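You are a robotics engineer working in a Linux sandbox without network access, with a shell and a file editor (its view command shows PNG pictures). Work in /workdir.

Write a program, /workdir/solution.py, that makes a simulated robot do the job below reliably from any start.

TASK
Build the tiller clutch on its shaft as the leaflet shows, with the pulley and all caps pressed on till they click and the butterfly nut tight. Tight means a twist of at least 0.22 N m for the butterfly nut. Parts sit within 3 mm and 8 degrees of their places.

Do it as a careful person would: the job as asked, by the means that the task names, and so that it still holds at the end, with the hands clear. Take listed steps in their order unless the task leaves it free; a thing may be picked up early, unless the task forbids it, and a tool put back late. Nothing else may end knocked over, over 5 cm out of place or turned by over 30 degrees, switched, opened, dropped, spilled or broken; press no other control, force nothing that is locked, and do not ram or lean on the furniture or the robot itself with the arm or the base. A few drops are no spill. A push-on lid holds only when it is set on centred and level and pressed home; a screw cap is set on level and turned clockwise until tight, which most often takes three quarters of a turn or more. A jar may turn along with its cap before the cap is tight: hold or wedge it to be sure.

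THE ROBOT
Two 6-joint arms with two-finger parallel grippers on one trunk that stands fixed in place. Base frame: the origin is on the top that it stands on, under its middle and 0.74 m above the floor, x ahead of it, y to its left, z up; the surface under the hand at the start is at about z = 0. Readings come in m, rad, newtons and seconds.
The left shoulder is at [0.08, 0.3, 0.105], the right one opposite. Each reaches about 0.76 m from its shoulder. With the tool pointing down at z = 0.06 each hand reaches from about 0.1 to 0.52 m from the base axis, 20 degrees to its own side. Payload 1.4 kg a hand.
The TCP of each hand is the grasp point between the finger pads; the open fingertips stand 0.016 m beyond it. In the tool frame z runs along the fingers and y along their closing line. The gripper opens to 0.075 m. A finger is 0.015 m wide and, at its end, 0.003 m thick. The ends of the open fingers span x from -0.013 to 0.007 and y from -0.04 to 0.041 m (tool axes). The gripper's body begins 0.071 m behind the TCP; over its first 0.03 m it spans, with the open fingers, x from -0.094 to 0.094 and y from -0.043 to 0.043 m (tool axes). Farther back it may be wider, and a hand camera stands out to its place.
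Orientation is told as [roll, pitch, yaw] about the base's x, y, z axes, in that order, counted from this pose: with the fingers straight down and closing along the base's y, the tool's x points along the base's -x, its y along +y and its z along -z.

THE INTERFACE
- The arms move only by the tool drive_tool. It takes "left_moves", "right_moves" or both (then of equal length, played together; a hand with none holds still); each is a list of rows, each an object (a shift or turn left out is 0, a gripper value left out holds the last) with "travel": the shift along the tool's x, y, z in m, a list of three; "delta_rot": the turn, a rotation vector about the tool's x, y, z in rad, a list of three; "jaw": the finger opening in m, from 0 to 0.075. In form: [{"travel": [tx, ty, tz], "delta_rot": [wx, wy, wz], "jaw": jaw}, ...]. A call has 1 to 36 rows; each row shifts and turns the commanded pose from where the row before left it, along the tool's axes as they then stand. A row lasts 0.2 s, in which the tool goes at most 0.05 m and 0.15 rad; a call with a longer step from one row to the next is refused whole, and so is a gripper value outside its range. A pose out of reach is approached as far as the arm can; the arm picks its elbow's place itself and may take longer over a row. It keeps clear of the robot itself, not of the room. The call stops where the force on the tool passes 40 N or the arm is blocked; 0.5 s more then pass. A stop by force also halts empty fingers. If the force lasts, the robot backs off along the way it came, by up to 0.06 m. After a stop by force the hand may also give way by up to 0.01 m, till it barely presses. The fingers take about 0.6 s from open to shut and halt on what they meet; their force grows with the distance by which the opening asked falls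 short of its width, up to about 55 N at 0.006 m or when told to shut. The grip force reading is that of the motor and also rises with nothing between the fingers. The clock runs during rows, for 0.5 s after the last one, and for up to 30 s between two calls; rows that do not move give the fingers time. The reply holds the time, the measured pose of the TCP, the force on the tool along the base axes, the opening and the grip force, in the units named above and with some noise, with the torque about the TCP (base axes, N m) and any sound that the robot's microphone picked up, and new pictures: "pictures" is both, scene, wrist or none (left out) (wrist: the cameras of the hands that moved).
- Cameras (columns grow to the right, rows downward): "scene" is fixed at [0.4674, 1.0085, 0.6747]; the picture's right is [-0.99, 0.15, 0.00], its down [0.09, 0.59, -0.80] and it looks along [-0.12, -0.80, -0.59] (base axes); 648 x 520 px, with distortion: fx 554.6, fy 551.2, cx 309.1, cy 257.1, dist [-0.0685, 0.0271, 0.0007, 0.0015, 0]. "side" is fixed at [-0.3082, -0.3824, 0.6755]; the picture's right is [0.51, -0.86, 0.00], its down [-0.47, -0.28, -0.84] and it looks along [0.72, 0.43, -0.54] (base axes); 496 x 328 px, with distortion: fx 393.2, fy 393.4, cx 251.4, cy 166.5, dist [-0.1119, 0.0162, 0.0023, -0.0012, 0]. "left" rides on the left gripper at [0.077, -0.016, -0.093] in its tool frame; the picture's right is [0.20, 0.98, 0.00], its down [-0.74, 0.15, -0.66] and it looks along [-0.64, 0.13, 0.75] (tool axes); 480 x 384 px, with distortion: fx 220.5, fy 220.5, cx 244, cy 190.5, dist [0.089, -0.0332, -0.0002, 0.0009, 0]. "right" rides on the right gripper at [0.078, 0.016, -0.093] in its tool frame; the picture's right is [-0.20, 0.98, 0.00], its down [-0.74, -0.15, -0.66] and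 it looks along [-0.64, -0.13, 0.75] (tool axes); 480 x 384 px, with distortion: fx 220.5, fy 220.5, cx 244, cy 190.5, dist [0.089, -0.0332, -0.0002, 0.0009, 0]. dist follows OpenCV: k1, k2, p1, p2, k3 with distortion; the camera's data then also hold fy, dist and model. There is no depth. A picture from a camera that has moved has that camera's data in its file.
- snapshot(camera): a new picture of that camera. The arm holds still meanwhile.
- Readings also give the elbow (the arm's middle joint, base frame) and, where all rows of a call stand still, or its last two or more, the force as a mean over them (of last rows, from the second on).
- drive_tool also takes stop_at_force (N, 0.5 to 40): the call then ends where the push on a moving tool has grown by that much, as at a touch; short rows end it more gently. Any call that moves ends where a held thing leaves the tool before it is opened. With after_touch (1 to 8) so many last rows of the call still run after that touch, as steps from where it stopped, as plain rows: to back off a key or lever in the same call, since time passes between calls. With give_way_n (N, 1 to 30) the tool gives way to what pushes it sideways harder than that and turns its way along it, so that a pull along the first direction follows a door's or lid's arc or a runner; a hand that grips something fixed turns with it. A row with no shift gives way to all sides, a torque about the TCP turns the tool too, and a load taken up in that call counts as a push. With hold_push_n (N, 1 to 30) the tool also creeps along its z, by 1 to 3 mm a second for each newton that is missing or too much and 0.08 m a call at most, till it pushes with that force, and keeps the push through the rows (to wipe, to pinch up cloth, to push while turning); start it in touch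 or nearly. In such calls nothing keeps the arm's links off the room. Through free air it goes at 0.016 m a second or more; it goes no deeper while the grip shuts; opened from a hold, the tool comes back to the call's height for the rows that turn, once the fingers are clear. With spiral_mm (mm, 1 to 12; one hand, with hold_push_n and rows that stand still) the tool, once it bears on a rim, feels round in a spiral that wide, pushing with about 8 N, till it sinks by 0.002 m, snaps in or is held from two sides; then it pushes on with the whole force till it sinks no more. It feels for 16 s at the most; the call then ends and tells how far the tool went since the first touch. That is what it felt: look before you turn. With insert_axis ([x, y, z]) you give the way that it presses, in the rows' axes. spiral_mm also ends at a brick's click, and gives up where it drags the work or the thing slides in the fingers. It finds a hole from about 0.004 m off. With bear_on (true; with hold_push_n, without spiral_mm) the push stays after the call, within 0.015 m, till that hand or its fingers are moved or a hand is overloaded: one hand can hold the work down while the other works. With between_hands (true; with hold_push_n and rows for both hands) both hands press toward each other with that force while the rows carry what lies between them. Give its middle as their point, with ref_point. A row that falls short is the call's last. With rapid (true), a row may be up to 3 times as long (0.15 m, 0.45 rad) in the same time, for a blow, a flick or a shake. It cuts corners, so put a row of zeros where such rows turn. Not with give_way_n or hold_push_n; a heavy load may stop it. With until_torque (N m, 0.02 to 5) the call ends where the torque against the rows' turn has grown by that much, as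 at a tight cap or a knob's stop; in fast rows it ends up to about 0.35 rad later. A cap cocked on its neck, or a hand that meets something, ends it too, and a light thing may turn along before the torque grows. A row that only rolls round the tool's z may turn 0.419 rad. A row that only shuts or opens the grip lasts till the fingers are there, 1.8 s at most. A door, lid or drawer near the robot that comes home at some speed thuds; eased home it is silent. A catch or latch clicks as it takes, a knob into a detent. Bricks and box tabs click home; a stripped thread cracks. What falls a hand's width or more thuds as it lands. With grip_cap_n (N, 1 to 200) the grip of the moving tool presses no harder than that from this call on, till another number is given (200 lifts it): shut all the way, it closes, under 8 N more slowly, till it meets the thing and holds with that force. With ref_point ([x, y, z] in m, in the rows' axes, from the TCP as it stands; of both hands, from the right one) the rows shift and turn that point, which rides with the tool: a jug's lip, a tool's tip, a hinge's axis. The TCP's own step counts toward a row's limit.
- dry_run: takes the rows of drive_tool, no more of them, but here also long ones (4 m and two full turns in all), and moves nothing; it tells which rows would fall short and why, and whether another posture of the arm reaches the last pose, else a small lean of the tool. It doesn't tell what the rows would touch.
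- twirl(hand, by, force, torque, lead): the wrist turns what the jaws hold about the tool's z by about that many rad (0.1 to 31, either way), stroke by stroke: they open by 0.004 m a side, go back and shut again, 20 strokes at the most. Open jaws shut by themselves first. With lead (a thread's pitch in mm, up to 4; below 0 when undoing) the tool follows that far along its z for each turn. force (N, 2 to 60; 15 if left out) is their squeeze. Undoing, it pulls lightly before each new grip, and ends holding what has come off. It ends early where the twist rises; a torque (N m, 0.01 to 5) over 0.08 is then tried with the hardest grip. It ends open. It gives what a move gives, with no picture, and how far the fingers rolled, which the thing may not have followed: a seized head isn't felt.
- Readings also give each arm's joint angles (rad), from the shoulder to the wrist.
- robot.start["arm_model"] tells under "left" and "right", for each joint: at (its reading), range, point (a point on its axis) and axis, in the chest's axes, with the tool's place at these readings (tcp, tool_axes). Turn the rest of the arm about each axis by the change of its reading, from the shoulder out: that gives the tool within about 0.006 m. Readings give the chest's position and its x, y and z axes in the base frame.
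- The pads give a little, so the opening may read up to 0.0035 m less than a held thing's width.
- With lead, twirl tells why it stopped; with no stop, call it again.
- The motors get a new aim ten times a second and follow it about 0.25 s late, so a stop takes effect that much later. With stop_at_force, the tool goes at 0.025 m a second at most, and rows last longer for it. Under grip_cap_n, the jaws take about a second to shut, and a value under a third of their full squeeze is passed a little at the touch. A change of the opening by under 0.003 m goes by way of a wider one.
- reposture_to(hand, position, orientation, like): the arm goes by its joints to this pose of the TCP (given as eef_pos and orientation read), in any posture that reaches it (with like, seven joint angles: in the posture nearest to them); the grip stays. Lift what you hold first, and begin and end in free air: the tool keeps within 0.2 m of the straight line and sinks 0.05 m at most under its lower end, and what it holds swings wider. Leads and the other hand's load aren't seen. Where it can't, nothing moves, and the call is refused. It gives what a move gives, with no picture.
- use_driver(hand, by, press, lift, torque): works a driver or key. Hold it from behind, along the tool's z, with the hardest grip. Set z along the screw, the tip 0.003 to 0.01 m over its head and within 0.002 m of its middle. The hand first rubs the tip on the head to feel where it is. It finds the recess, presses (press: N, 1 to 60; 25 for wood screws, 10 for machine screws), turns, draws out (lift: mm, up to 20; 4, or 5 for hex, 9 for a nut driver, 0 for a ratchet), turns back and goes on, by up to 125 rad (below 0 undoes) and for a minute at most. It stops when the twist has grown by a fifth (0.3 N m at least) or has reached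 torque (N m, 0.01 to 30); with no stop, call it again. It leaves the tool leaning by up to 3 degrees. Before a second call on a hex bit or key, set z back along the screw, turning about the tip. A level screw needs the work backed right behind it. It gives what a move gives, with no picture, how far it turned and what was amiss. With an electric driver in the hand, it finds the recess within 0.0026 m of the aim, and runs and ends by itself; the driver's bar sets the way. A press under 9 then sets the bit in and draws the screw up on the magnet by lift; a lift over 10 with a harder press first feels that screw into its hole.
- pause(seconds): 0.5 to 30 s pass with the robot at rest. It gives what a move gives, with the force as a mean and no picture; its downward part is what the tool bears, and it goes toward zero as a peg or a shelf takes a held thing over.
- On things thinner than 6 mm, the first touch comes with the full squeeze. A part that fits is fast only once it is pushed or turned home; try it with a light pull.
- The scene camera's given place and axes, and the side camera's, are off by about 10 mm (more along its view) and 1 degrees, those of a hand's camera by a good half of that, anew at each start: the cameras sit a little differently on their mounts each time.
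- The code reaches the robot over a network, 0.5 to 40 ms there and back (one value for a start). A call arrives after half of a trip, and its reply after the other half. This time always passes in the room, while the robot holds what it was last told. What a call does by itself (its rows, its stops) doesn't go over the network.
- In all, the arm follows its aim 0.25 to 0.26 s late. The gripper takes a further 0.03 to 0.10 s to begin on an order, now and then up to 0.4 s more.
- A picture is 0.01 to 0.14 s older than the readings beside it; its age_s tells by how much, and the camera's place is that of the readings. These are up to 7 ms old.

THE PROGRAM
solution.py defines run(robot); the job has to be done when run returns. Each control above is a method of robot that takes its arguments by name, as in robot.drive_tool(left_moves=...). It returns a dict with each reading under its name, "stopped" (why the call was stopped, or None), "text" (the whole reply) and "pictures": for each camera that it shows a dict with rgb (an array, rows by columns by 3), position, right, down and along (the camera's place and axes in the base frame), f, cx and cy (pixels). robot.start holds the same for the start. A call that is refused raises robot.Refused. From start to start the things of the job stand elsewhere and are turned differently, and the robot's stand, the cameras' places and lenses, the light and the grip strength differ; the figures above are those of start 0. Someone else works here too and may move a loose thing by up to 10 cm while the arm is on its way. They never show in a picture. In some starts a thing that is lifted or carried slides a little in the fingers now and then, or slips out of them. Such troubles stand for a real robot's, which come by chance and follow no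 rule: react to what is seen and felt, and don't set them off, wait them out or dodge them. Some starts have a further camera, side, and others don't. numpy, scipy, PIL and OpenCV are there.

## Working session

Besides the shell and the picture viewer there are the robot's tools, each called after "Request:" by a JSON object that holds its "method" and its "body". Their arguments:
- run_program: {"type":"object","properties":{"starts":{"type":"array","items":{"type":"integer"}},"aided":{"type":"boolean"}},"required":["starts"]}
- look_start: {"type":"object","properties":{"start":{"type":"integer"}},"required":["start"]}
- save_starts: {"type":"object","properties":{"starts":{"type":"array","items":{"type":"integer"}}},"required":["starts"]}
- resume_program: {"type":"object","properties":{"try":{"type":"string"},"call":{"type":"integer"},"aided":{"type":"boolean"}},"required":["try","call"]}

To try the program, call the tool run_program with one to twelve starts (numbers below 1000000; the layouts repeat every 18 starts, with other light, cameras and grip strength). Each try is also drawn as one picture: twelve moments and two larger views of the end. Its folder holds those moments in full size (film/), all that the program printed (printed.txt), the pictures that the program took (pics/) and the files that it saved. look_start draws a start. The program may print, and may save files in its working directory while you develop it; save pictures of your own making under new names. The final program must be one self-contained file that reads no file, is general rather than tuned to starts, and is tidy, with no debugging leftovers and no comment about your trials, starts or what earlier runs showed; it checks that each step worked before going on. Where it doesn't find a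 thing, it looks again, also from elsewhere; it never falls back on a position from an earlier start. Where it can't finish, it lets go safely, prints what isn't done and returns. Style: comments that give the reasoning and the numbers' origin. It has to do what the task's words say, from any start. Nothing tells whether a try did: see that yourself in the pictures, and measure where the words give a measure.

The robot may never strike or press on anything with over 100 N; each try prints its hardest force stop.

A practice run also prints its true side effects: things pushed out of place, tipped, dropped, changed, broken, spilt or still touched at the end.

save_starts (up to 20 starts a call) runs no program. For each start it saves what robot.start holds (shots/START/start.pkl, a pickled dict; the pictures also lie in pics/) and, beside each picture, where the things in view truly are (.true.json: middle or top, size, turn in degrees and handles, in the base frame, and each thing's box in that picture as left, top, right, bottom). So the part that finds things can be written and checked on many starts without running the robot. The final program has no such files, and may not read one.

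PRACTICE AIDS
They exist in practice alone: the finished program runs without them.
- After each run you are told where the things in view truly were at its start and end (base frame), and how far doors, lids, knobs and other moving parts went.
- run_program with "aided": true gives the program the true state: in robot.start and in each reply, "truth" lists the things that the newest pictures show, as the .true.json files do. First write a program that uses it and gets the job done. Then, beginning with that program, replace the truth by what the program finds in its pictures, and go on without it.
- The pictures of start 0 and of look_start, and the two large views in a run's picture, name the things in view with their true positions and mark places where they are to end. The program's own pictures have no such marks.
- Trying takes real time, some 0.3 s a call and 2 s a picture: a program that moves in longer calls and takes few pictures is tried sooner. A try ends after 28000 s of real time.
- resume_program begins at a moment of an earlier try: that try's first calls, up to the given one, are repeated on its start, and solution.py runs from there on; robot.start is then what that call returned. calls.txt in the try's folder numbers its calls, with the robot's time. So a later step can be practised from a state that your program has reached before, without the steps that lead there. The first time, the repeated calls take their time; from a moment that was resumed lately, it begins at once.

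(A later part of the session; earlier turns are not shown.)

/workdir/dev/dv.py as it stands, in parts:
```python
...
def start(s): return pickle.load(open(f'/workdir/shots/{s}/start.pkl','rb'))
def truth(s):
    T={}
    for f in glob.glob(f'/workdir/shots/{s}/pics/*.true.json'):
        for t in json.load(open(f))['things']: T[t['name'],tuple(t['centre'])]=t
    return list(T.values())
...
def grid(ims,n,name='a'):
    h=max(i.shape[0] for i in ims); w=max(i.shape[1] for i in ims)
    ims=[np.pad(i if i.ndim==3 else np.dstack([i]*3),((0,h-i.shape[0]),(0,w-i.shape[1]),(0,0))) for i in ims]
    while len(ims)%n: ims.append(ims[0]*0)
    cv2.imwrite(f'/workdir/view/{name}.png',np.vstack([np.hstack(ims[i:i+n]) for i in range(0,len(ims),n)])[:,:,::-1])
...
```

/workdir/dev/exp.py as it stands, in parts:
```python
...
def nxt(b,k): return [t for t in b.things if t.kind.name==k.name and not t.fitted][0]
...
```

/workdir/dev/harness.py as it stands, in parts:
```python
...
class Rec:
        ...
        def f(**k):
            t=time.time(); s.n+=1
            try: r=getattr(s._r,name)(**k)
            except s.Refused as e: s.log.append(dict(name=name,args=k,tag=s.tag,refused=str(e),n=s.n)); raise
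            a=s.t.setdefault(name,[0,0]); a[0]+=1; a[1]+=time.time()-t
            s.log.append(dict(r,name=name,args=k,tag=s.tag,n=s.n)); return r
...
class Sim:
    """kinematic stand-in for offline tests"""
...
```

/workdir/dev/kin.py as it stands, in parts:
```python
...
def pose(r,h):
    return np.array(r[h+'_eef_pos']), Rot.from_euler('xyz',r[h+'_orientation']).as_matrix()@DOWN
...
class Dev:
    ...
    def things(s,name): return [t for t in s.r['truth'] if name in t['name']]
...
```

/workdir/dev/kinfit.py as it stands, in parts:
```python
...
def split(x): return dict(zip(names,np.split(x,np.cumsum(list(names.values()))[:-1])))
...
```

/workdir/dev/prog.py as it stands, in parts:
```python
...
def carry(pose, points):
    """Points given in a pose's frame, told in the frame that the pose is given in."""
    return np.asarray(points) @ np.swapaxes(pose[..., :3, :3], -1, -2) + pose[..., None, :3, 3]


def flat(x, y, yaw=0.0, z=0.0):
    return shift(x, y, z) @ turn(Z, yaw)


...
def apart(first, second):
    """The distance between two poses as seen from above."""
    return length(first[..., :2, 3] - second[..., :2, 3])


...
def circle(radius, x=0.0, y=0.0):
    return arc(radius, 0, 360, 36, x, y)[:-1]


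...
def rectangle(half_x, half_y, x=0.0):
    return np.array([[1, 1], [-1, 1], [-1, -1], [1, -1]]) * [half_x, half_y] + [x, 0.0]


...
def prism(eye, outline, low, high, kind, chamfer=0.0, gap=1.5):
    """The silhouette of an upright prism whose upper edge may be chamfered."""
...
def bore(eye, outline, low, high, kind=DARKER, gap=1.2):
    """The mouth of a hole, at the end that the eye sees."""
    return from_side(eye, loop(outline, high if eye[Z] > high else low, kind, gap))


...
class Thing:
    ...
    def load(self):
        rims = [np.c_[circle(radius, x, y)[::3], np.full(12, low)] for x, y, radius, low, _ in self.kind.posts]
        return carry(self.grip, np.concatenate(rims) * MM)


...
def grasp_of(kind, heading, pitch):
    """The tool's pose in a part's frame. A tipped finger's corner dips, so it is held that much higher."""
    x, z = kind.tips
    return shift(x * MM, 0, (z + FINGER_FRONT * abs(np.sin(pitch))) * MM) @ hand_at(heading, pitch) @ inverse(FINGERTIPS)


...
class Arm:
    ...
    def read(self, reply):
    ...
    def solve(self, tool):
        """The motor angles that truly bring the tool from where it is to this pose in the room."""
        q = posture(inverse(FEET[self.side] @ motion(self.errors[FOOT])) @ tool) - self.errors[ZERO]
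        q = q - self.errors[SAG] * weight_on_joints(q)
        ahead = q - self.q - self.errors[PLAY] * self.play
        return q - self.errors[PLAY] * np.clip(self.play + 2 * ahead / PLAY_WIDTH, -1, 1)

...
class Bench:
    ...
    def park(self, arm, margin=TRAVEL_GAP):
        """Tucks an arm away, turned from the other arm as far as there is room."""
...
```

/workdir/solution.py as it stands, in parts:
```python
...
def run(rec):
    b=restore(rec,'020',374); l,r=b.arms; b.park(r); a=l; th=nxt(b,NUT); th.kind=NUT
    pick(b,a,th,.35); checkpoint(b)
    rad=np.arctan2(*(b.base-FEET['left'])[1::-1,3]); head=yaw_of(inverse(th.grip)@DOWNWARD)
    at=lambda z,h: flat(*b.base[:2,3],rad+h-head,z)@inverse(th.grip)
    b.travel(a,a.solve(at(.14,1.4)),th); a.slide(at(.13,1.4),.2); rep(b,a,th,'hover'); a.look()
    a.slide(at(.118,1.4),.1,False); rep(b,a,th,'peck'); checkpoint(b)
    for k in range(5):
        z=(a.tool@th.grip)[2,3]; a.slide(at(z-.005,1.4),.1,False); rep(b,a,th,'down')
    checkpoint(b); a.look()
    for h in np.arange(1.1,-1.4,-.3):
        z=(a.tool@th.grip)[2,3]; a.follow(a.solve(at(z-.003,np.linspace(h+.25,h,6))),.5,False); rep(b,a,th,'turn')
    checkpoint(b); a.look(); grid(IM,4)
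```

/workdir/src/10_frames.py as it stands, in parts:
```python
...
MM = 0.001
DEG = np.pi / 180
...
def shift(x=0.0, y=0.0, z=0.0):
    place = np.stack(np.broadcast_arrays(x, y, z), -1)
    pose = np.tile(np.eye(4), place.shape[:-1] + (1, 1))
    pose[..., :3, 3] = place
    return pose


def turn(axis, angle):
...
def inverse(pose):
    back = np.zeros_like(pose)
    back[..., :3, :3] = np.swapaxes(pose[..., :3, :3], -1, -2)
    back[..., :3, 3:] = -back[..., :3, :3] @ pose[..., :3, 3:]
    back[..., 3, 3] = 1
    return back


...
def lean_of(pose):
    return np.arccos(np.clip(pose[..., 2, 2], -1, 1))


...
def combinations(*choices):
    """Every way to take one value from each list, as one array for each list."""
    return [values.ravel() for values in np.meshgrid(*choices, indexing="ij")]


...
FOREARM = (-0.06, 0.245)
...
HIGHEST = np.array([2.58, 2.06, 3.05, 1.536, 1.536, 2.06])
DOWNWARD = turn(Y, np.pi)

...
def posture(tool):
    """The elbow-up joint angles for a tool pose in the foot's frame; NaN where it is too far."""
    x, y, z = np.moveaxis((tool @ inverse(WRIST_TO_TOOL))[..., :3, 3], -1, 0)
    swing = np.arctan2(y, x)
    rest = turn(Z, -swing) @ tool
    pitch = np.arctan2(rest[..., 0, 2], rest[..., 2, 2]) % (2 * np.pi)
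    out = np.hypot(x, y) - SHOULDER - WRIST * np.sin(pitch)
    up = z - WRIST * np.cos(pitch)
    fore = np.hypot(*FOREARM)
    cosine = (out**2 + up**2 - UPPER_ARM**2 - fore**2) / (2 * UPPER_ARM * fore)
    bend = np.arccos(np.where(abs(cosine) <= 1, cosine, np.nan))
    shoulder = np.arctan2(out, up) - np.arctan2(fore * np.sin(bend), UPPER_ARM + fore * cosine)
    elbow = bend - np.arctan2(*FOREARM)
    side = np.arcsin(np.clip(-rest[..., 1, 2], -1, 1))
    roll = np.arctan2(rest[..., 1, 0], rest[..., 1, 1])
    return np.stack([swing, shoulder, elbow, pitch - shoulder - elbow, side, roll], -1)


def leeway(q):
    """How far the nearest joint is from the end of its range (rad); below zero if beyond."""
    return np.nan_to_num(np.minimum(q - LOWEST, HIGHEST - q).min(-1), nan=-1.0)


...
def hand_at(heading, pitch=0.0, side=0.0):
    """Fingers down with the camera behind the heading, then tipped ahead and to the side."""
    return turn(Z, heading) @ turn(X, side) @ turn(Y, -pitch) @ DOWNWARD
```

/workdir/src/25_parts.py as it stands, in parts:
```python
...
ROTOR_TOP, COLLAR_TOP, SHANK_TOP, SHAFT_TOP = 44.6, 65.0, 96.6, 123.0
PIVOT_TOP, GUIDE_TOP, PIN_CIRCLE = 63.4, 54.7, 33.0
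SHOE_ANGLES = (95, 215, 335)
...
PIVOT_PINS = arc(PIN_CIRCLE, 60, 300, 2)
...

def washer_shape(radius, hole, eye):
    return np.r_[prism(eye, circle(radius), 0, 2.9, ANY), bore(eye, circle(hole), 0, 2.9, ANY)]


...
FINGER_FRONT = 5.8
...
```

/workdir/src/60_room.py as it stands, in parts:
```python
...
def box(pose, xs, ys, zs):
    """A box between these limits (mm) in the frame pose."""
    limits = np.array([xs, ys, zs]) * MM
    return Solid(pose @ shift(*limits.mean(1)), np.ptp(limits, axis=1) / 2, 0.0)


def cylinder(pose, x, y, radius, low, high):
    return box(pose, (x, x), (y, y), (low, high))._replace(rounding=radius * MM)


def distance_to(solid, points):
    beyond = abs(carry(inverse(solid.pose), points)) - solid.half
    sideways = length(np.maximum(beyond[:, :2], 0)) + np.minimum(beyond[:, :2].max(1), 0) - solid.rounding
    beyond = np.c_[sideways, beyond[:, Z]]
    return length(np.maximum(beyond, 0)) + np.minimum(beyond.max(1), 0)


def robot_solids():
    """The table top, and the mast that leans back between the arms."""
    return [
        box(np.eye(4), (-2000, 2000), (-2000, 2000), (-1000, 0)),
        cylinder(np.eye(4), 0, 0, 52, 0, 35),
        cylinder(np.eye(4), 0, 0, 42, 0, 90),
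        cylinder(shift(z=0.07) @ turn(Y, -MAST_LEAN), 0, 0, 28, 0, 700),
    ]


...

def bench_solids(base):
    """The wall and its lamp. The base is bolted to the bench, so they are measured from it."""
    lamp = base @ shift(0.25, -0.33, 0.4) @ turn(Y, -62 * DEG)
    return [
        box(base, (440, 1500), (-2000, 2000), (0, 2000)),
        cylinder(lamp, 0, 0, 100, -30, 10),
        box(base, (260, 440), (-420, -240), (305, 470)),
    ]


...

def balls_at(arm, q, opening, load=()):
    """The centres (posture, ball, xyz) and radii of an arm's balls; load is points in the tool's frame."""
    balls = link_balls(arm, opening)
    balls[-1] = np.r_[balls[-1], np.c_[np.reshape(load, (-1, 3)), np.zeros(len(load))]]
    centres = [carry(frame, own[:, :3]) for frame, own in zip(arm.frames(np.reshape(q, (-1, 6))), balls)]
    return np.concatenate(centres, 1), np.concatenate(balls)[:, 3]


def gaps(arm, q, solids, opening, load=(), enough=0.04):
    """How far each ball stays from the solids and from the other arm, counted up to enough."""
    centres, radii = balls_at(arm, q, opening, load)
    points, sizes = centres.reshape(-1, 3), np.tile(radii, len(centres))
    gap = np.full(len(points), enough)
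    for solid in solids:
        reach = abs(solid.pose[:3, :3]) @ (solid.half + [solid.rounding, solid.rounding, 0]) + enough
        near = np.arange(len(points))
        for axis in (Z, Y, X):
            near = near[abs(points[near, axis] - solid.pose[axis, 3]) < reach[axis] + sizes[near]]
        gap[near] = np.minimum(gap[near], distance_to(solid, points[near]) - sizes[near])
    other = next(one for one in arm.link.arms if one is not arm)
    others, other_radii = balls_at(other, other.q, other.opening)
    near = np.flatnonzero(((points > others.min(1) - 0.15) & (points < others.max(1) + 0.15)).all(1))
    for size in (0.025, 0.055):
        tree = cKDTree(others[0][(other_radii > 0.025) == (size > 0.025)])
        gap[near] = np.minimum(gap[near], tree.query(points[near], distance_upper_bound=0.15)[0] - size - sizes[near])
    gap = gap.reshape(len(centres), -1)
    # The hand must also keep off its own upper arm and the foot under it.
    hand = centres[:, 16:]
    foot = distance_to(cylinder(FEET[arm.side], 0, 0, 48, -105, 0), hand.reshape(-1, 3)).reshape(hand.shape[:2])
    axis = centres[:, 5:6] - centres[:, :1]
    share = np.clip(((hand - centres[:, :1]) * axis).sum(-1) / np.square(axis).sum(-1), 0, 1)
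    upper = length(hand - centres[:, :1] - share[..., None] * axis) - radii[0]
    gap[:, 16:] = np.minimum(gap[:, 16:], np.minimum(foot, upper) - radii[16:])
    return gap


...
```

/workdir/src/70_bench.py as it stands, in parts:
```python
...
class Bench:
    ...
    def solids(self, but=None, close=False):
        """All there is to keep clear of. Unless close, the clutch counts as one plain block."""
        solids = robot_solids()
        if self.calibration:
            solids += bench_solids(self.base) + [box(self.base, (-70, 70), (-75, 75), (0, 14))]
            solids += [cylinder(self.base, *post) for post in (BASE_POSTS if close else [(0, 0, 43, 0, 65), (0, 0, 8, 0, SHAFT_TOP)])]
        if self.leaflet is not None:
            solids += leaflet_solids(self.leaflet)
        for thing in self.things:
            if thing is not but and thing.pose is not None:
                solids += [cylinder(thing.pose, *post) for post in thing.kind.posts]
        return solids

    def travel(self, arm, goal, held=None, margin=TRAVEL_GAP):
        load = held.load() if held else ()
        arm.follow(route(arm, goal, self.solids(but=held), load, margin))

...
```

Request:
{"method": "resume_program", "body": {"try": "020_start29", "call": 374, "aided": true}}

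```text
start 29: the program ran to its end; ended at 510 s after 1 calls; force stops 0; side effects: none; picture: runs/024_start29/film.png
truly, at the start (base frame, m): clutch shoe middle [0.196, 0.214, 0.007], turned -21.0 degrees; clutch shoe middle [0.432, 0.045, 0.007], turned 177.0 degrees; clutch shoe middle [0.232, 0.436, 0.007], turned -96.0 degrees; thrust washer middle [0.398, 0.227, 0.023], turned -104.0 degrees; bearing sleeve middle [0.422, -0.181, 0.014], turned 136.0 degrees; clutch drum middle [0.309, -0.168, 0.025], turned -88.0 degrees; top washer middle [0.385, 0.173, 0.023], turned -104.0 degrees; pin cap middle [0.251, 0.325, 0.005], turned 177.0 degrees; pin cap middle [0.332, 0.314, 0.005], turned 143.0 degrees; pin cap middle [0.181, 0.136, 0.005], turned 150.0 degrees; belt pulley middle [0.424, -0.274, 0.009], turned -19.0 degrees; butterfly nut middle [0.211, -0.202, 0.011], turned 60.0 degrees; thread cap middle [0.219, -0.065, 0.007], turned 87.0 degrees; washer peg board middle [0.391, 0.2, 0.014], turned -104.0 degrees; clutch leaflet middle [0.594, 0.173, 0.133], turned -94.0 degrees
truly, at the end (base frame, m): clutch drum middle [0.305, 0.051, 0.071], turned -61.0 degrees; top washer middle [0.305, 0.051, 0.099], turned -83.0 degrees; belt pulley middle [0.305, 0.051, 0.081], turned 30.0 degrees; butterfly nut middle [0.211, -0.202, 0.011], turned 60.0 degrees; thread cap middle [0.219, -0.065, 0.007], turned 87.0 degrees; washer peg board middle [0.389, 0.201, 0.014], turned -104.0 degrees
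Traceback (most recent call last):
  File "/workdir/dev/harness.py", line 25, in run
    try: f(rec)
         ~^^^^^
  File "solution.py", line 7, in run
    pick(b,a,th,.35); checkpoint(b)
    ~~~~^^^^^^^^^^^^
  File "/workdir/dev/exp.py", line 23, in pick
    T,g=best(b,a,th.pose@grasp_of(k,H,pitch),th,min(.075,k.width*MM+.016),.05); a.jaw=.075
        ~~~~^^^^^^^^^^^^^^^^^^^^^^^^^^^^^^^^^^^^^^^^^^^^^^^^^^^^^^^^^^^^^^^^^^
  File "/workdir/dev/exp.py", line 13, in best
    g=gaps(a,q[:,ok],b.solids(but=th,close=True)[1:],opening).min(1).reshape(2,-1).min(0)
      ~~~~^^^^^^^^^^^^^^^^^^^^^^^^^^^^^^^^^^^^^^^^^^^^^^^^^^^
  File "/workdir/dev/prog.py", line 993, in gaps
    gap = gap.reshape(len(centres), -1)
ValueError: cannot reshape array of size 0 into shape (0,newaxis)

{'drive_tool': (1, 6)} cpu 0
```

```bash
cd /workdir/dev && cat > t10.py <<'E'
from harness import *
B=pickle.load(open('B.pkl','rb')); ims=[]
col={'clutch shoe':(120,120,120),'pin cap':(230,200,0),'thrust washer':(200,150,0),'bearing sleeve':(150,80,30),'clutch drum':(30,30,30),'belt pulley':(100,160,220),'top washer':(0,160,160),'butterfly nut':(0,160,0),'thread cap':(255,0,0)}
for s in range(18):
    T=truth(s); im=np.full((260,380,3),255,np.uint8); f=lambda p:(int(190-p[1]*280),int(245-p[0]*280))
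    for F in FEET.values():
        for r in (.05,.5,.66): cv2.circle(im,f(F[:2,3]),int(r*280),(200,200,200))
    for t in T:
        c=t['centre']; P=flat(*c[:2],t['yaw']*DEG)
        if t['name'] in col and 'shoe' not in t['name']: cv2.circle(im,f(c),max(2,int(t['size'][0]*140)),col[t['name']],-1)
        else: cv2.polylines(im,[np.int32([f(p) for p in carry(P,np.c_[rectangle(t['size'][0]/2,t['size'][1]/2),[0]*4])])],True,(0,0,0))
    cv2.polylines(im,[np.int32([f(p) for p in carry(B[s],np.c_[rectangle(.07,.075),[0]*4])])],True,(0,0,255)); cv2.putText(im,str(s),(4,16),0,.6,(0,0,0)); im[0]=im[:,0]=0; ims.append(im)
    print(s,len(T),[(t['name'],t['centre'][:2],round(d,3)) for t in T if t['name'] in col and not .15<(d:=min(float(apart(flat(*t['centre'][:2]),F)) for F in FEET.values()))<.6])
grid(ims,4)
E
python3 t10.py
```

```text
0 15 []
1 15 [('bearing sleeve', [0.742, 0.019], 0.738)]
2 15 [('thread cap', [0.658, -0.391], 0.605)]
3 15 [('butterfly nut', [0.169, -0.354], 0.122)]
4 15 [('clutch shoe', [0.144, 0.291], 0.084)]
5 13 []
6 15 []
7 15 [('belt pulley', [0.696, -0.284], 0.636)]
8 15 [('clutch drum', [0.664, 0.156], 0.621), ('belt pulley', [0.695, 0.03], 0.69)]
9 15 [('clutch shoe', [0.125, -0.173], 0.143)]
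10 14 [('bearing sleeve', [0.164, -0.256], 0.113)]
11 15 []
12 15 [('belt pulley', [0.683, 0.231], 0.627), ('thread cap', [0.741, 0.003], 0.743)]
13 13 []
14 15 []
15 15 [('belt pulley', [0.697, -0.191], 0.646), ('thread cap', [0.78, -0.044], 0.764)]
16 13 []
17 15 [('pin cap', [0.17, 0.296], 0.11), ('belt pulley', [0.679, 0.112], 0.647), ('thread cap', [0.645, -0.147], 0.605)]
```

View /workdir/view/a.png

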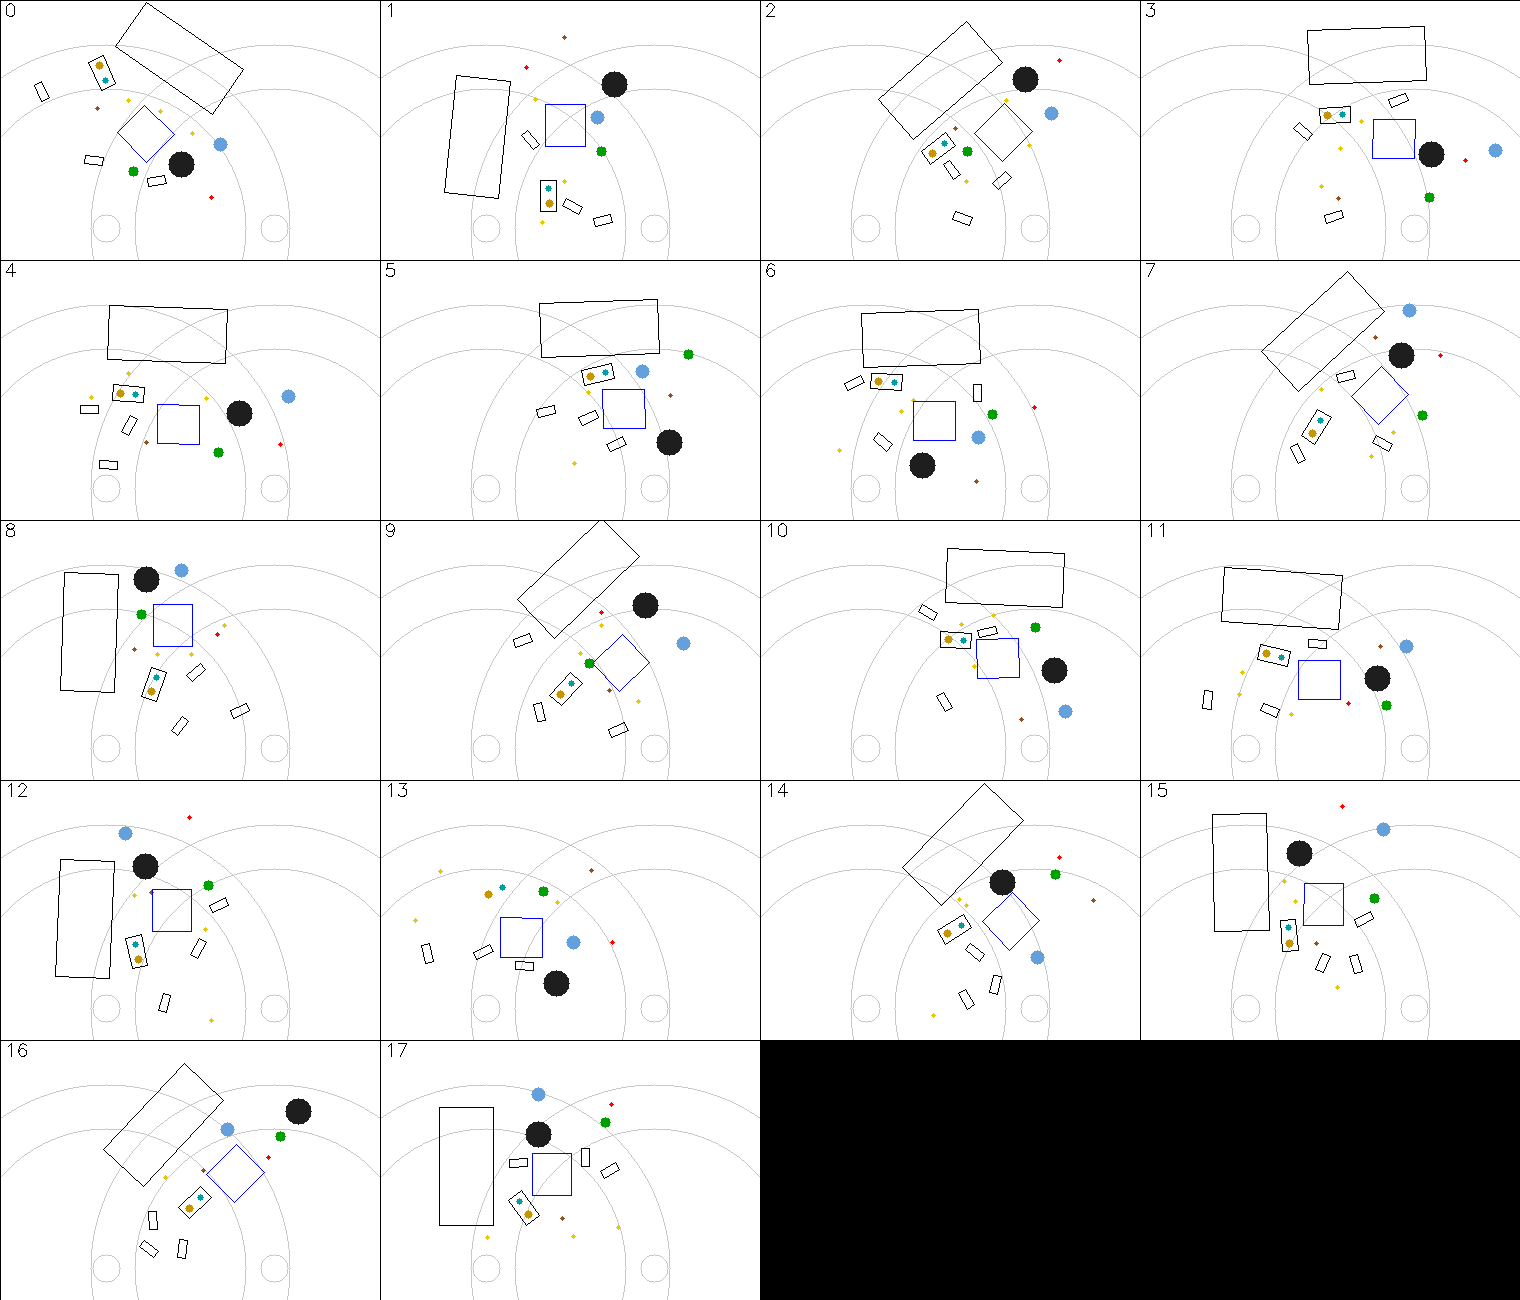

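```bash
cd /workdir && python3 - <<'E'
s=open('src/60_room.py').read()
s=s.replace('''    foot = distance_to(cylinder(FEET[arm.side], 0, 0, 48, -105, 0), hand.reshape(-1, 3)).reshape(hand.shape[:2])
''','''    foot = np.min([distance_to(solid, hand.reshape(-1, 3)) for solid in foot_solids(arm)], 0).reshape(hand.shape[:2])
''').replace('''def bench_solids''','''def foot_solids(arm):
    """An arm's foot and its plate, as large as the robot's own guard against itself takes them."""
    return [cylinder(FEET[arm.side], 0, 0, 60, -105, 15), box(FEET[arm.side], (-42, 42), (-103, 103), (-105, -52))]


def bench_solids''').replace("gap = gap.reshape(len(centres), -1)","gap = gap.reshape(centres.shape[:2])")
s=s.replace('''    for solid in solids:
        reach''','''    other = next(one for one in arm.link.arms if one is not arm)
    for solid in solids + foot_solids(other):
        reach''').replace('''    other = next(one for one in arm.link.arms if one is not arm)
    others,''','''    others,''')
open('src/60_room.py','w').write(s)
s=open('solution.py').read()
s=s.replace("b.park(r); a=l;","a=r;").replace("FEET['left']","FEET['right']").replace("th,.35)","th,.25)").replace("1.4)",".9)").replace("np.arange(1.1,-1.4,-.3)","np.arange(.6,-1,-.3)")
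open('solution.py','w').write(s)
E
cat solution.py; cd dev; python3 -c "
from exp import *
b=pickle.load(open('../runs/020_start29/ck374.pkl','rb')); a=b.arms[1]; th=nxt(b,NUT)
for p in (.1,.2,.25,.3,.4): print(p,gaps(a,a.solve(th.pose@grasp_of(NUT,0,p)),[],.034).min())
"
```

```text
import sys; sys.path.insert(0,'/workdir/dev')
from exp import *
def rep(b,a,th,t): print(t,(inverse(b.base)@a.tool@th.grip)[:3,3]*1000,round(yaw_of(a.tool@th.grip)/DEG),a.force,a.torque,a.opening,extra(last(b)),[(t['centre'],t['yaw'],t['tilt']) for t in last(b)['truth'] if 'nut' in t['name']])
@guarded
def run(rec):
    b=restore(rec,'020',374); l,r=b.arms; a=r; th=nxt(b,NUT); th.kind=NUT
    pick(b,a,th,.25); checkpoint(b)
    rad=np.arctan2(*(b.base-FEET['right'])[1::-1,3]); head=yaw_of(inverse(th.grip)@DOWNWARD)
    at=lambda z,h: flat(*b.base[:2,3],rad+h-head,z)@inverse(th.grip)
    b.travel(a,a.solve(at(.14,.9)),th); a.slide(at(.13,.9),.2); rep(b,a,th,'hover'); a.look()
    a.slide(at(.118,.9),.1,False); rep(b,a,th,'peck'); checkpoint(b)
    for k in range(5):
        z=(a.tool@th.grip)[2,3]; a.slide(at(z-.005,.9),.1,False); rep(b,a,th,'down')
    checkpoint(b); a.look()
    for h in np.arange(.6,-1,-.3):
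        z=(a.tool@th.grip)[2,3]; a.follow(a.solve(at(z-.003,np.linspace(h+.25,h,6))),.5,False); rep(b,a,th,'turn')
    checkpoint(b); a.look(); grid(IM,4)
0.1 0.002100875892308833
0.2 -0.0019519672955645925
0.25 -0.004965374815796862
0.3 -0.007609746150302389
0.4 -0.01183921249637774
```

Request:
{"method": "resume_program", "body": {"try": "020_start29", "call": 374, "aided": true}}

```text
start 29: the program ran to its end; ended at 514 s after 4 calls; force stops 0; side effects: none; picture: runs/025_start29/film.png
truly, at the start (base frame, m): clutch shoe middle [0.196, 0.214, 0.007], turned -21.0 degrees; clutch shoe middle [0.432, 0.045, 0.007], turned 177.0 degrees; clutch shoe middle [0.232, 0.436, 0.007], turned -96.0 degrees; thrust washer middle [0.398, 0.227, 0.023], turned -104.0 degrees; bearing sleeve middle [0.422, -0.181, 0.014], turned 136.0 degrees; clutch drum middle [0.309, -0.168, 0.025], turned -88.0 degrees; top washer middle [0.385, 0.173, 0.023], turned -104.0 degrees; pin cap middle [0.251, 0.325, 0.005], turned 177.0 degrees; pin cap middle [0.332, 0.314, 0.005], turned 143.0 degrees; pin cap middle [0.181, 0.136, 0.005], turned 150.0 degrees; belt pulley middle [0.424, -0.274, 0.009], turned -19.0 degrees; butterfly nut middle [0.211, -0.202, 0.011], turned 60.0 degrees; thread cap middle [0.219, -0.065, 0.007], turned 87.0 degrees; washer peg board middle [0.391, 0.2, 0.014], turned -104.0 degrees; clutch leaflet middle [0.594, 0.173, 0.133], turned -94.0 degrees
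truly, at the end (base frame, m): clutch drum middle [0.305, 0.051, 0.071], turned -61.0 degrees; top washer middle [0.305, 0.051, 0.099], turned -83.0 degrees; belt pulley middle [0.305, 0.051, 0.081], turned 30.0 degrees; butterfly nut middle [0.211, -0.202, 0.011], turned 60.0 degrees; thread cap middle [0.219, -0.065, 0.007], turned 87.0 degrees; washer peg board middle [0.389, 0.201, 0.014], turned -104.0 degrees
Traceback (most recent call last):
  File "/workdir/dev/harness.py", line 25, in run
    try: f(rec)
         ~^^^^^
  File "solution.py", line 7, in run
    pick(b,a,th,.25); checkpoint(b)
    ~~~~^^^^^^^^^^^^
  File "/workdir/dev/exp.py", line 28, in pick
    a.jaw=min(.075,k.width*MM+.016); a.slide(shift(z=.02)@T); a.slide(T,.2); e=between(T,a.tool)*K6
                                                              ~~~~~~~^^^^^^
  File "/workdir/dev/prog.py", line 675, in slide
    self.follow(path, pace, free)
    ~~~~~~~~~~~^^^^^^^^^^^^^^^^^^
  File "/workdir/dev/prog.py", line 666, in follow
    raise Setback(f"the {self.side} arm didn't get through ({stopped or 'it fell short'})")
prog.Setback: the right arm didn't get through (out of reach)

{'drive_tool': (3, 4), 'snapshot': (1, 1)} cpu 1
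```

```bash
cd /workdir && cat > src/27_kinds.py <<'E'
# posts: cylinders (x, y, radius, low, high) that enclose the part. width: across the grip.
# tips: the x and z in the part's frame that the fingertips go to. alike: the turns that leave it
# the same. mouth: how far up its hole begins.
ROUND = np.arange(0, 360, 10) * DEG
Kind = namedtuple("Kind", "name shape posts width tips alike mouth", defaults=[tuple(ROUND), 0])

# Fingers across a shoe's width would foul the shaft, so it is held from end to end.
SHOE = Kind("shoe", shoe_shape, [(x, y, 11, 0, 13) for x, y in arc(33, -36, 36, 4)], 64.8, (25.3, 5), (0,))
PIN_CAP = Kind("pin cap", pin_cap_shape, [(0, 0, 7, 0, 10)], 14, (0, 2.5))
THRUST_WASHER = Kind("thrust washer", thrust_washer_shape, [(0, 0, 17, 0, 3)], 34, (0, -2.5))
SLEEVE = Kind("bearing sleeve", sleeve_shape, [(0, 0, 10, 0, 28)], 20, (0, 13))
DRUM = Kind("drum", drum_shape, [(0, 0, 48.5, 0, 26), (0, 0, 15, 26, 50)], 30, (0, 32), mouth=23)
PULLEY = Kind("pulley", pulley_shape, [(0, 0, 28, 0, 18)], 56, (0, 1))
TOP_WASHER = Kind("top washer", top_washer_shape, [(0, 0, 14, 0, 3)], 28, (0, -2.5))
NUT_POSTS = [(0, 0, 9, 0, 12)] + [(x, 0, 3, 3, 22) for x in (-17, -12, 12, 17)]
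NUT = Kind("butterfly nut", nut_shape, NUT_POSTS, 18, (0, 3), (0, np.pi))
THREAD_CAP = Kind("thread cap", thread_cap_shape, [(0, 0, 7.5, 0, 14)], 15, (0, 3.5))
BOARD_POSTS = [(x, y, 16, 0, 10) for x in (-42, -21, 0, 21, 42) for y in (-15, 15)] + [(x, 0, 7, 0, 27) for x in (-28, 28)]
BOARD = Kind("peg board", board_shape, BOARD_POSTS, 56, None, (0, np.pi))


class Thing:
    """A part: its pose in the room, and in the tool's frame (grip) while it is held."""

    def __init__(self, kind, pose):
        self.kind, self.pose = kind, pose
        self.grip = None
        self.fitted = False

    def load(self):
        rims = [np.c_[circle(radius, x, y)[::3], np.full(12, low)] for x, y, radius, low, _ in self.kind.posts]
        return carry(self.grip, np.concatenate(rims) * MM)


FINGERTIPS = shift(z=0.016)


def grasps_of(kind, pitches=np.arange(-0.6, 0.96, 0.1)):
    """Tool poses in a part's frame. A tipped finger's corner dips, so it is held that much higher."""
    heading, pitch = combinations((0, np.pi) if kind == SHOE else 0, pitches)
    x, z = kind.tips
    return shift(x * MM, 0, (z + FINGER_FRONT * abs(np.sin(pitch))) * MM) @ hand_at(heading, pitch) @ inverse(FINGERTIPS)
E
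python3 - <<'E'
s=open('/workdir/src/25_parts.py').read()
s=s.replace('''def washer_shape(radius, hole, eye):
    return np.r_[prism(eye, circle(radius), 0, 2.9, ANY), bore(eye, circle(hole), 0, 2.9, ANY)]
''','''def thrust_washer_shape(eye):
    return np.r_[prism(eye, circle(16.75), 0, 2.9, ANY), bore(eye, circle(6.4), 0, 2.9, ANY)]


def top_washer_shape(eye):
    return np.r_[prism(eye, circle(13.8), 0, 2.9, ANY), bore(eye, circle(5.4), 0, 2.9, ANY)]


def board_shape(eye):
    return prism(eye, rectangle(55, 28), 0, 10, WARMER, gap=3)
''')
open('/workdir/src/25_parts.py','w').write(s)
s=open('/workdir/src/60_room.py').read()
s=s.replace('''    """The table top, and the mast that leans back between the arms."""
    return [
        box(np.eye(4), (-2000, 2000), (-2000, 2000), (-1000, 0)),
''','''    """The mast that leans back between the arms."""
    return [
''').replace("def robot_solids","def mast_solids").replace('''def foot_solids''','''def slab(top):
    """The table, and all over it up to this height (mm)."""
    return box(np.eye(4), (-2000, 2000), (-2000, 2000), (-1000, top))


def foot_solids''')
open('/workdir/src/60_room.py','w').write(s)
s=open('/workdir/src/70_bench.py').read()
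s=s.replace('''Unless close, the clutch counts as one plain block."""
        solids = robot_solids()''','''Unless close, that takes in parts that weren't seen yet."""
        solids = mast_solids() + ([] if close else [slab(35)])''').replace("(0, 14))]","(0, 12))]")
open('/workdir/src/70_bench.py','w').write(s)
E
cat > src/80_planning.py <<'E'
# --------------------------------------------------------------------------------------------
# Choosing grips. The farther out, the more the hand has to be tipped to reach; a part keeps that
# tip in the fingers, so the grip has to suit both the place where it lies and its seat.
# --------------------------------------------------------------------------------------------

# The hand comes down on a part from this high, and opens this much wider than the part.
APPROACH = 0.045
SPARE = 0.014
# A grip that makes the part be put down and taken anew counts as this much strain.
DETOUR = 6.0


def opening_for(kind, spare=SPARE):
    return min(kind.width * MM + spare, WIDEST)


def strain(arm, tools, solids, opening, rise):
    """How awkward tool poses and the way straight up from them are; infinite where impossible."""
    flat_tools = tools.reshape(-1, 4, 4)
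    q = arm.solve(shift(z=rise * np.array([[0], [0.4], [1]])) @ flat_tools)
    room = np.minimum(leeway(q), np.nan_to_num(q[..., 2] - STRAIGHT_ELBOW) / 2).min(0)
    able = room > 0.025
    q = q[:, able]
    gap = gaps(arm, q, solids, opening, enough=0.015)
    gap = gap.reshape(3, -1, gap.shape[1]).min(0)
    centres, radii = balls_at(arm, q[0], opening)
    body = np.minimum(gap, centres[..., Z] - radii)[:, :FINGER_BALLS].min(1) + 3 * MM
    fingers = gap[:, FINGER_BALLS:].min(1)
    closeness = 5 * MM / np.maximum(body, 1e-6) + 7 * MM / np.maximum(fingers, 1e-6)
    lean = np.pi - lean_of(flat_tools[able])
    cost = np.full(len(flat_tools), np.inf)
    cost[able] = np.where(closeness < 8, closeness, np.inf) + 0.08 / room[able] + 0.1 * abs(q[0, :, 5]) + 2 * lean**2
    return cost.reshape(tools.shape[:-2])


def table_strain(bench, arm, thing, poses, grasps):
    tools = poses[..., None, :, :] @ grasps
    return strain(arm, tools, bench.solids(thing, close=True), opening_for(thing.kind), APPROACH)


def seat_strain(bench, arm, thing, step, seats, grasps):
    # The fingertips are meant to end next to the part below, so the last 5 mm aren't looked at.
    tools = (shift(z=5 * MM) @ seats)[..., None, :, :] @ grasps
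    return strain(arm, tools, bench.solids(thing, close=True), opening_for(thing.kind, SPARE / 2), step.rise + HOVER - 5 * MM)


def choose_grasp(bench, step, things):
    """The strain, part, arm and tool pose in the part's frame of the easiest way to do a step."""
    grasps, turns = grasps_of(step.kind), turn(Z, np.array(step.kind.alike))
    options = []
    for arm in bench.arms:
        onward = np.minimum(seat_strain(bench, arm, things[0], step, bench.free_seats(step), grasps).min(0), DETOUR)
        for thing in things:
            cost = table_strain(bench, arm, thing, thing.pose @ turns, grasps) + onward
            way, grasp = np.unravel_index(cost.argmin(), cost.shape)
            options.append((cost.min(), thing, arm, turns[way] @ grasps[grasp]))
    return min(options, key=lambda option: option[0])


def choose_spot(bench, arm, thing, step):
    """A pose on the table for a held part, from where it is easy to take it on to its seat."""
    spots = flat(*combinations(np.arange(0.14, 0.55, 0.04), np.arange(-0.6, 0.61, 0.04)))
    others = bench.solids(thing, close=True)
    room = np.min([distance_to(solid, spots[:, :3, 3] + [0, 0, 5 * MM]) for solid in others], 0)
    reach = np.sort([abs(apart(spots, foot) - 0.36) for foot in FEET.values()], 0)
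    rank = reach[0] + 0.5 * reach[1] - 4 * np.minimum(room, 0.11) + 9 * ~bench.on_table(spots[:, :3, 3], 0.1)
    spots = spots[np.argsort(rank)[:20], None] @ turn(Z, ROUND[::2]) @ shift(-thing.kind.tips[0] * MM)
    grasps, onward = grasps_of(thing.kind), []
    for taker in bench.arms:
        seating = np.minimum(seat_strain(bench, taker, thing, step, bench.free_seats(step), grasps).min(0), 50)
        good = np.argsort(seating)[:3]
        onward.append((table_strain(bench, taker, thing, spots, grasps[good]) + seating[good]).min(-1))
    onward = np.minimum(np.min(onward, 0), 100)
    if len(thing.kind.alike) > 2:
        onward = onward.min(1, keepdims=True)
    cost = table_strain(bench, arm, thing, spots, inverse(thing.grip))[..., 0] + onward
    return cost.min(), spots[np.unravel_index(cost.argmin(), cost.shape)]
E
cat > src/28_steps.py <<'E'
class Step:
    """A step of the leaflet: the seats of its parts in the base's frame, and the top (mm) of the
    pin or shaft that they go onto."""

    def __init__(self, kind, height, top, places=((0, 0),), yaws=0, clicks=False):
        self.kind, self.clicks = kind, clicks
        self.seats = flat(*np.transpose(places) * MM, np.multiply(yaws, DEG), height * MM)
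        self.rise = (top - height) * MM


STEPS = [
    Step(SHOE, ROTOR_TOP, PIVOT_TOP, yaws=SHOE_ANGLES),
    Step(PIN_CAP, 57.6, PIVOT_TOP, places=PIVOT_PINS, clicks=True),
    Step(THRUST_WASHER, COLLAR_TOP, SHAFT_TOP),
    Step(SLEEVE, 68, SHAFT_TOP),
    Step(DRUM, 45, SHAFT_TOP),
    Step(PULLEY, 71, SHAFT_TOP, clicks=True),
    Step(TOP_WASHER, 96.3, SHAFT_TOP),
    Step(NUT, 99.3, SHAFT_TOP),
    Step(THREAD_CAP, 113, SHAFT_TOP, clicks=True),
]
# A part is brought in this far over the top of its pin.
HOVER = 0.012
E
python3 - <<'E'
s=open('/workdir/src/70_bench.py').read()
s=s.replace('''    def travel(self''','''    def on_table(self, points, margin=0.0):
        """Whether points lie over the bench, which is 0.85 m by 1.3 m with the base in its middle."""
        return (abs(carry(inverse(self.base), points)[..., :2]) < np.array([0.42, 0.65]) - margin).all(-1)

    def free_seats(self, step):
        """All poses in the room that the next part of a step may end in."""
        taken = [thing.pose @ shift(step.kind.tips[0] * MM) for thing in self.things if thing.fitted and thing.kind == step.kind]
        seats = self.base @ step.seats
        seats = seats[[all(apart(seat, pose) > 0.01 for pose in taken) for seat in seats @ shift(step.kind.tips[0] * MM)]]
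        return seats if step.kind == SHOE else (seats[:, None] @ turn(Z, ROUND)).reshape(-1, 4, 4)

    def travel(self''')
open('/workdir/src/70_bench.py','w').write(s)
s=open('/workdir/src/10_frames.py').read()
s=s.replace("DOWNWARD = turn","STRAIGHT_ELBOW = -np.arctan2(*FOREARM)\nDOWNWARD = turn").replace("elbow = bend - np.arctan2(*FOREARM)","elbow = bend + STRAIGHT_ELBOW")
open('/workdir/src/10_frames.py','w').write(s)
s=open('/workdir/src/60_room.py').read()
s=s.replace("def balls_at","# Where the balls of the tool and of its fingers begin, in the list of all.\nTOOL_BALLS, FINGER_BALLS = 19, 40\n\n\ndef balls_at")
s=s.replace('''def gaps(arm, q, solids, opening, load=(), enough=0.04):
    """How far each ball stays from the solids and from the other arm, counted up to enough."""''','''def gaps(arm, q, solids, opening, load=(), enough=0.04, alone=False):
    """How far each ball stays from the solids and, unless alone, the other arm, up to enough."""''').replace("    for size in (0.025, 0.055):","    for size in () if alone else (0.025, 0.055):")
open('/workdir/src/60_room.py','w').write(s)
s=open('/workdir/src/80_planning.py').read()
s=s.replace("enough=0.015)","enough=0.015, alone=True)")
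open('/workdir/src/80_planning.py','w').write(s)
E
cat > dev/plan_test.py <<'E'
from harness import *
KN={'clutch shoe':SHOE,'pin cap':PIN_CAP,'thrust washer':THRUST_WASHER,'bearing sleeve':SLEEVE,'clutch drum':DRUM,'belt pulley':PULLEY,'top washer':TOP_WASHER,'butterfly nut':NUT,'thread cap':THREAD_CAP,'washer peg board':BOARD}
B=pickle.load(open('/workdir/dev/B.pkl','rb'))
class C: pass
def tp(t): return flat(*t['centre'][:2],t['yaw']*DEG,.021 if t['name'].endswith('washer') else 0)@shift(-.0307*('shoe' in t['name']))
def bench(s):
    b=Bench(Sim(start(s))); b.calibration=C(); b.calibration.base=B[s]; T=truth(s)
    b.leaflet=next((tp(t) for t in T if 'leaflet' in t['name']),B[s]@flat(.3,0,-np.pi/2))
    b.things=[Thing(KN[t['name']],tp(t)) for t in T if t['name'] in KN]; return b
if __name__=='__main__':
  for s in map(int,sys.argv[1:]):
    b=bench(s); o=[]; t0=time.time()
    for step in STEPS:
        for _ in step.seats:
            loose=[t for t in b.things if t.kind==step.kind and not t.fitted]; txt=step.kind.name.split()[0][:4]
            for k in range(3 if loose else 0):
                c,th,a,g=choose_grasp(b,step,loose); txt+=f' {a.side[0]}{np.pi-lean_of(g):.1f}'
                if not np.isfinite(c): txt+=' NOPICK'; break
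                th.grip=inverse(g); S=b.free_seats(step); cs=seat_strain(b,a,th,step,S,g)[:,0]; txt+=f'({c-min(cs.min(),DETOUR):.1f}+{cs.min():.1f})'
                if cs.min()<(DETOUR if k==0 else 99): th.pose=S[cs.argmin()]; th.fitted=True; break
                c,th.pose=choose_spot(b,a,th,step); txt+=f'>{c:.0f}>'; loose=[th]
            if not loose: th=Thing(step.kind,None); b.things.append(th)
            if not th.fitted: th.fitted=True; th.pose=b.free_seats(step)[0]; txt+=' FAIL'*bool(loose)
            o.append(txt)
    print(s,round(time.time()-t0),' | '.join(o),flush=True)
E
cd dev; export OMP_NUM_THREADS=1; python3 -c "import dv"; (python3 plan_test.py 0 1 2 3 4 5 6 7 8 > /tmp/a.txt &  sleep 2; python3 plan_test.py 9 10 11 12 13 14 15 16 17 > /tmp/b.txt; wait); cat /tmp/a.txt /tmp/b.txt
```

```text
0 3 shoe l0.3(1.1+1.3) | shoe l0.1(1.2+1.8) | shoe l0.6 NOPICK FAIL | pin l0.2(1.0+1.5) | pin l0.2(1.1+1.6) | pin l0.3(1.5+1.8) | thru l0.6(2.0+2.0) | bear l0.3(1.1+1.7) | drum l0.3(1.1+1.7) | pull l0.3(1.2+1.8) | top l0.4(1.7+2.0) | butt l0.2(1.0+1.7) | thre l0.2(1.0+2.0)
1 3 shoe l0.3(1.3+1.4) | shoe l0.3(1.1+2.2) | shoe r0.3(1.2+2.7) | pin l0.1(1.0+1.8) | pin l0.3(1.0+1.8) | pin l0.3(1.2+1.9) | thru l0.4(1.5+1.9) | bear l0.6 NOPICK FAIL | drum r0.5(1.5+2.0) | pull r0.4(1.3+2.0) | top l0.4(1.5+2.2) | butt l0.4(1.3+1.9) | thre l0.6(1.9+2.3)
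2 4 shoe r0.1(1.1+1.3) | shoe r0.2(1.0+2.1) | shoe r0.2(1.1+inf)>4> r0.3(1.2+1.9) | pin r0.2(1.0+1.5) | pin r0.1(1.3+1.5) | pin r0.2(1.3+2.0) | thru r0.3(1.5+2.0) | bear r0.3(1.1+1.7) | drum r0.4(1.5+1.7) | pull r0.2(1.0+1.8) | top r0.2(1.4+2.0) | butt r0.2(1.0+1.7) | thre r0.6(2.0+2.2)
3 3 shoe r0.2(1.1+1.4) | shoe l0.2(1.0+inf)>4> r0.1(1.1+1.7) | shoe l0.1(1.2+inf)>4> r0.4(1.2+2.2) | pin r0.1(0.9+1.4) | pin r0.1(1.0+1.5) | pin r0.3(1.1+1.7) | thru r0.4(1.6+1.8) | bear r0.2(1.0+1.7) | drum r0.3(1.1+1.6) | pull r0.2(1.0+1.8) | top r0.3(1.5+1.9) | butt r0.6(3.4+2.3) | thre r0.2(1.0+2.0)
4 3 shoe l0.1(1.1+1.3) | shoe l0.2(1.0+2.2) | shoe l0.6 NOPICK FAIL | pin l0.2(1.0+1.4) | pin r0.2(1.0+1.6) | pin l0.1(1.1+1.6) | thru l0.3(1.4+1.9) | bear l0.2(1.0+1.7) | drum r0.4(1.2+1.7) | pull r0.3(1.0+1.8) | top l0.2(1.3+2.0) | butt l0.2(1.0+1.7) | thre r0.2(1.1+2.5)
9 3 shoe r0.3(1.1+1.4) | shoe r0.3(1.2+2.3) | shoe r0.7(2.1+3.5) | pin r0.1(1.0+1.5) | pin r0.1(1.1+1.5) | pin r0.4(1.3+1.6) | thru r0.3(1.4+1.9) | bear r0.2(1.1+1.7) | drum r0.4(1.3+1.7) | pull r0.2(1.0+1.8) | top r0.2(1.3+1.9) | butt r0.1(2.8+2.0) | thre r0.4(1.3+2.0)Traceback (most recent call last):
  File "/workdir/dev/plan_test.py", line 23, in <module>
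    if not th.fitted: th.fitted=True; th.pose=b.free_seats(step)[0]; txt+=' FAIL'*bool(loose)
                                              ~~~~~~~~~~~~^^^^^^
  File "/workdir/dev/prog.py", line 1140, in free_seats
    taken = [thing.pose @ shift(step.kind.tips[0] * MM) for thing in self.things if thing.fitted and thing.kind == step.kind]
             ~~~~~~~~~~~^~~~~~~~~~~~~~~~~~~~~~~~~~~~~~~
ValueError: matmul: Input operand 0 does not have enough dimensions (has 0, gufunc core with signature (n?,k),(k,m?)->(n?,m?) requires 1)
Traceback (most recent call last):
  File "/workdir/dev/plan_test.py", line 23, in <module>
    if not th.fitted: th.fitted=True; th.pose=b.free_seats(step)[0]; txt+=' FAIL'*bool(loose)
                                              ~~~~~~~~~~~~^^^^^^
  File "/workdir/dev/prog.py", line 1140, in free_seats
    taken = [thing.pose @ shift(step.kind.tips[0] * MM) for thing in self.things if thing.fitted and thing.kind == step.kind]
             ~~~~~~~~~~~^~~~~~~~~~~~~~~~~~~~~~~~~~~~~~~
ValueError: matmul: Input operand 0 does not have enough dimensions (has 0, gufunc core with signature (n?,k),(k,m?)->(n?,m?) requires 1)
```

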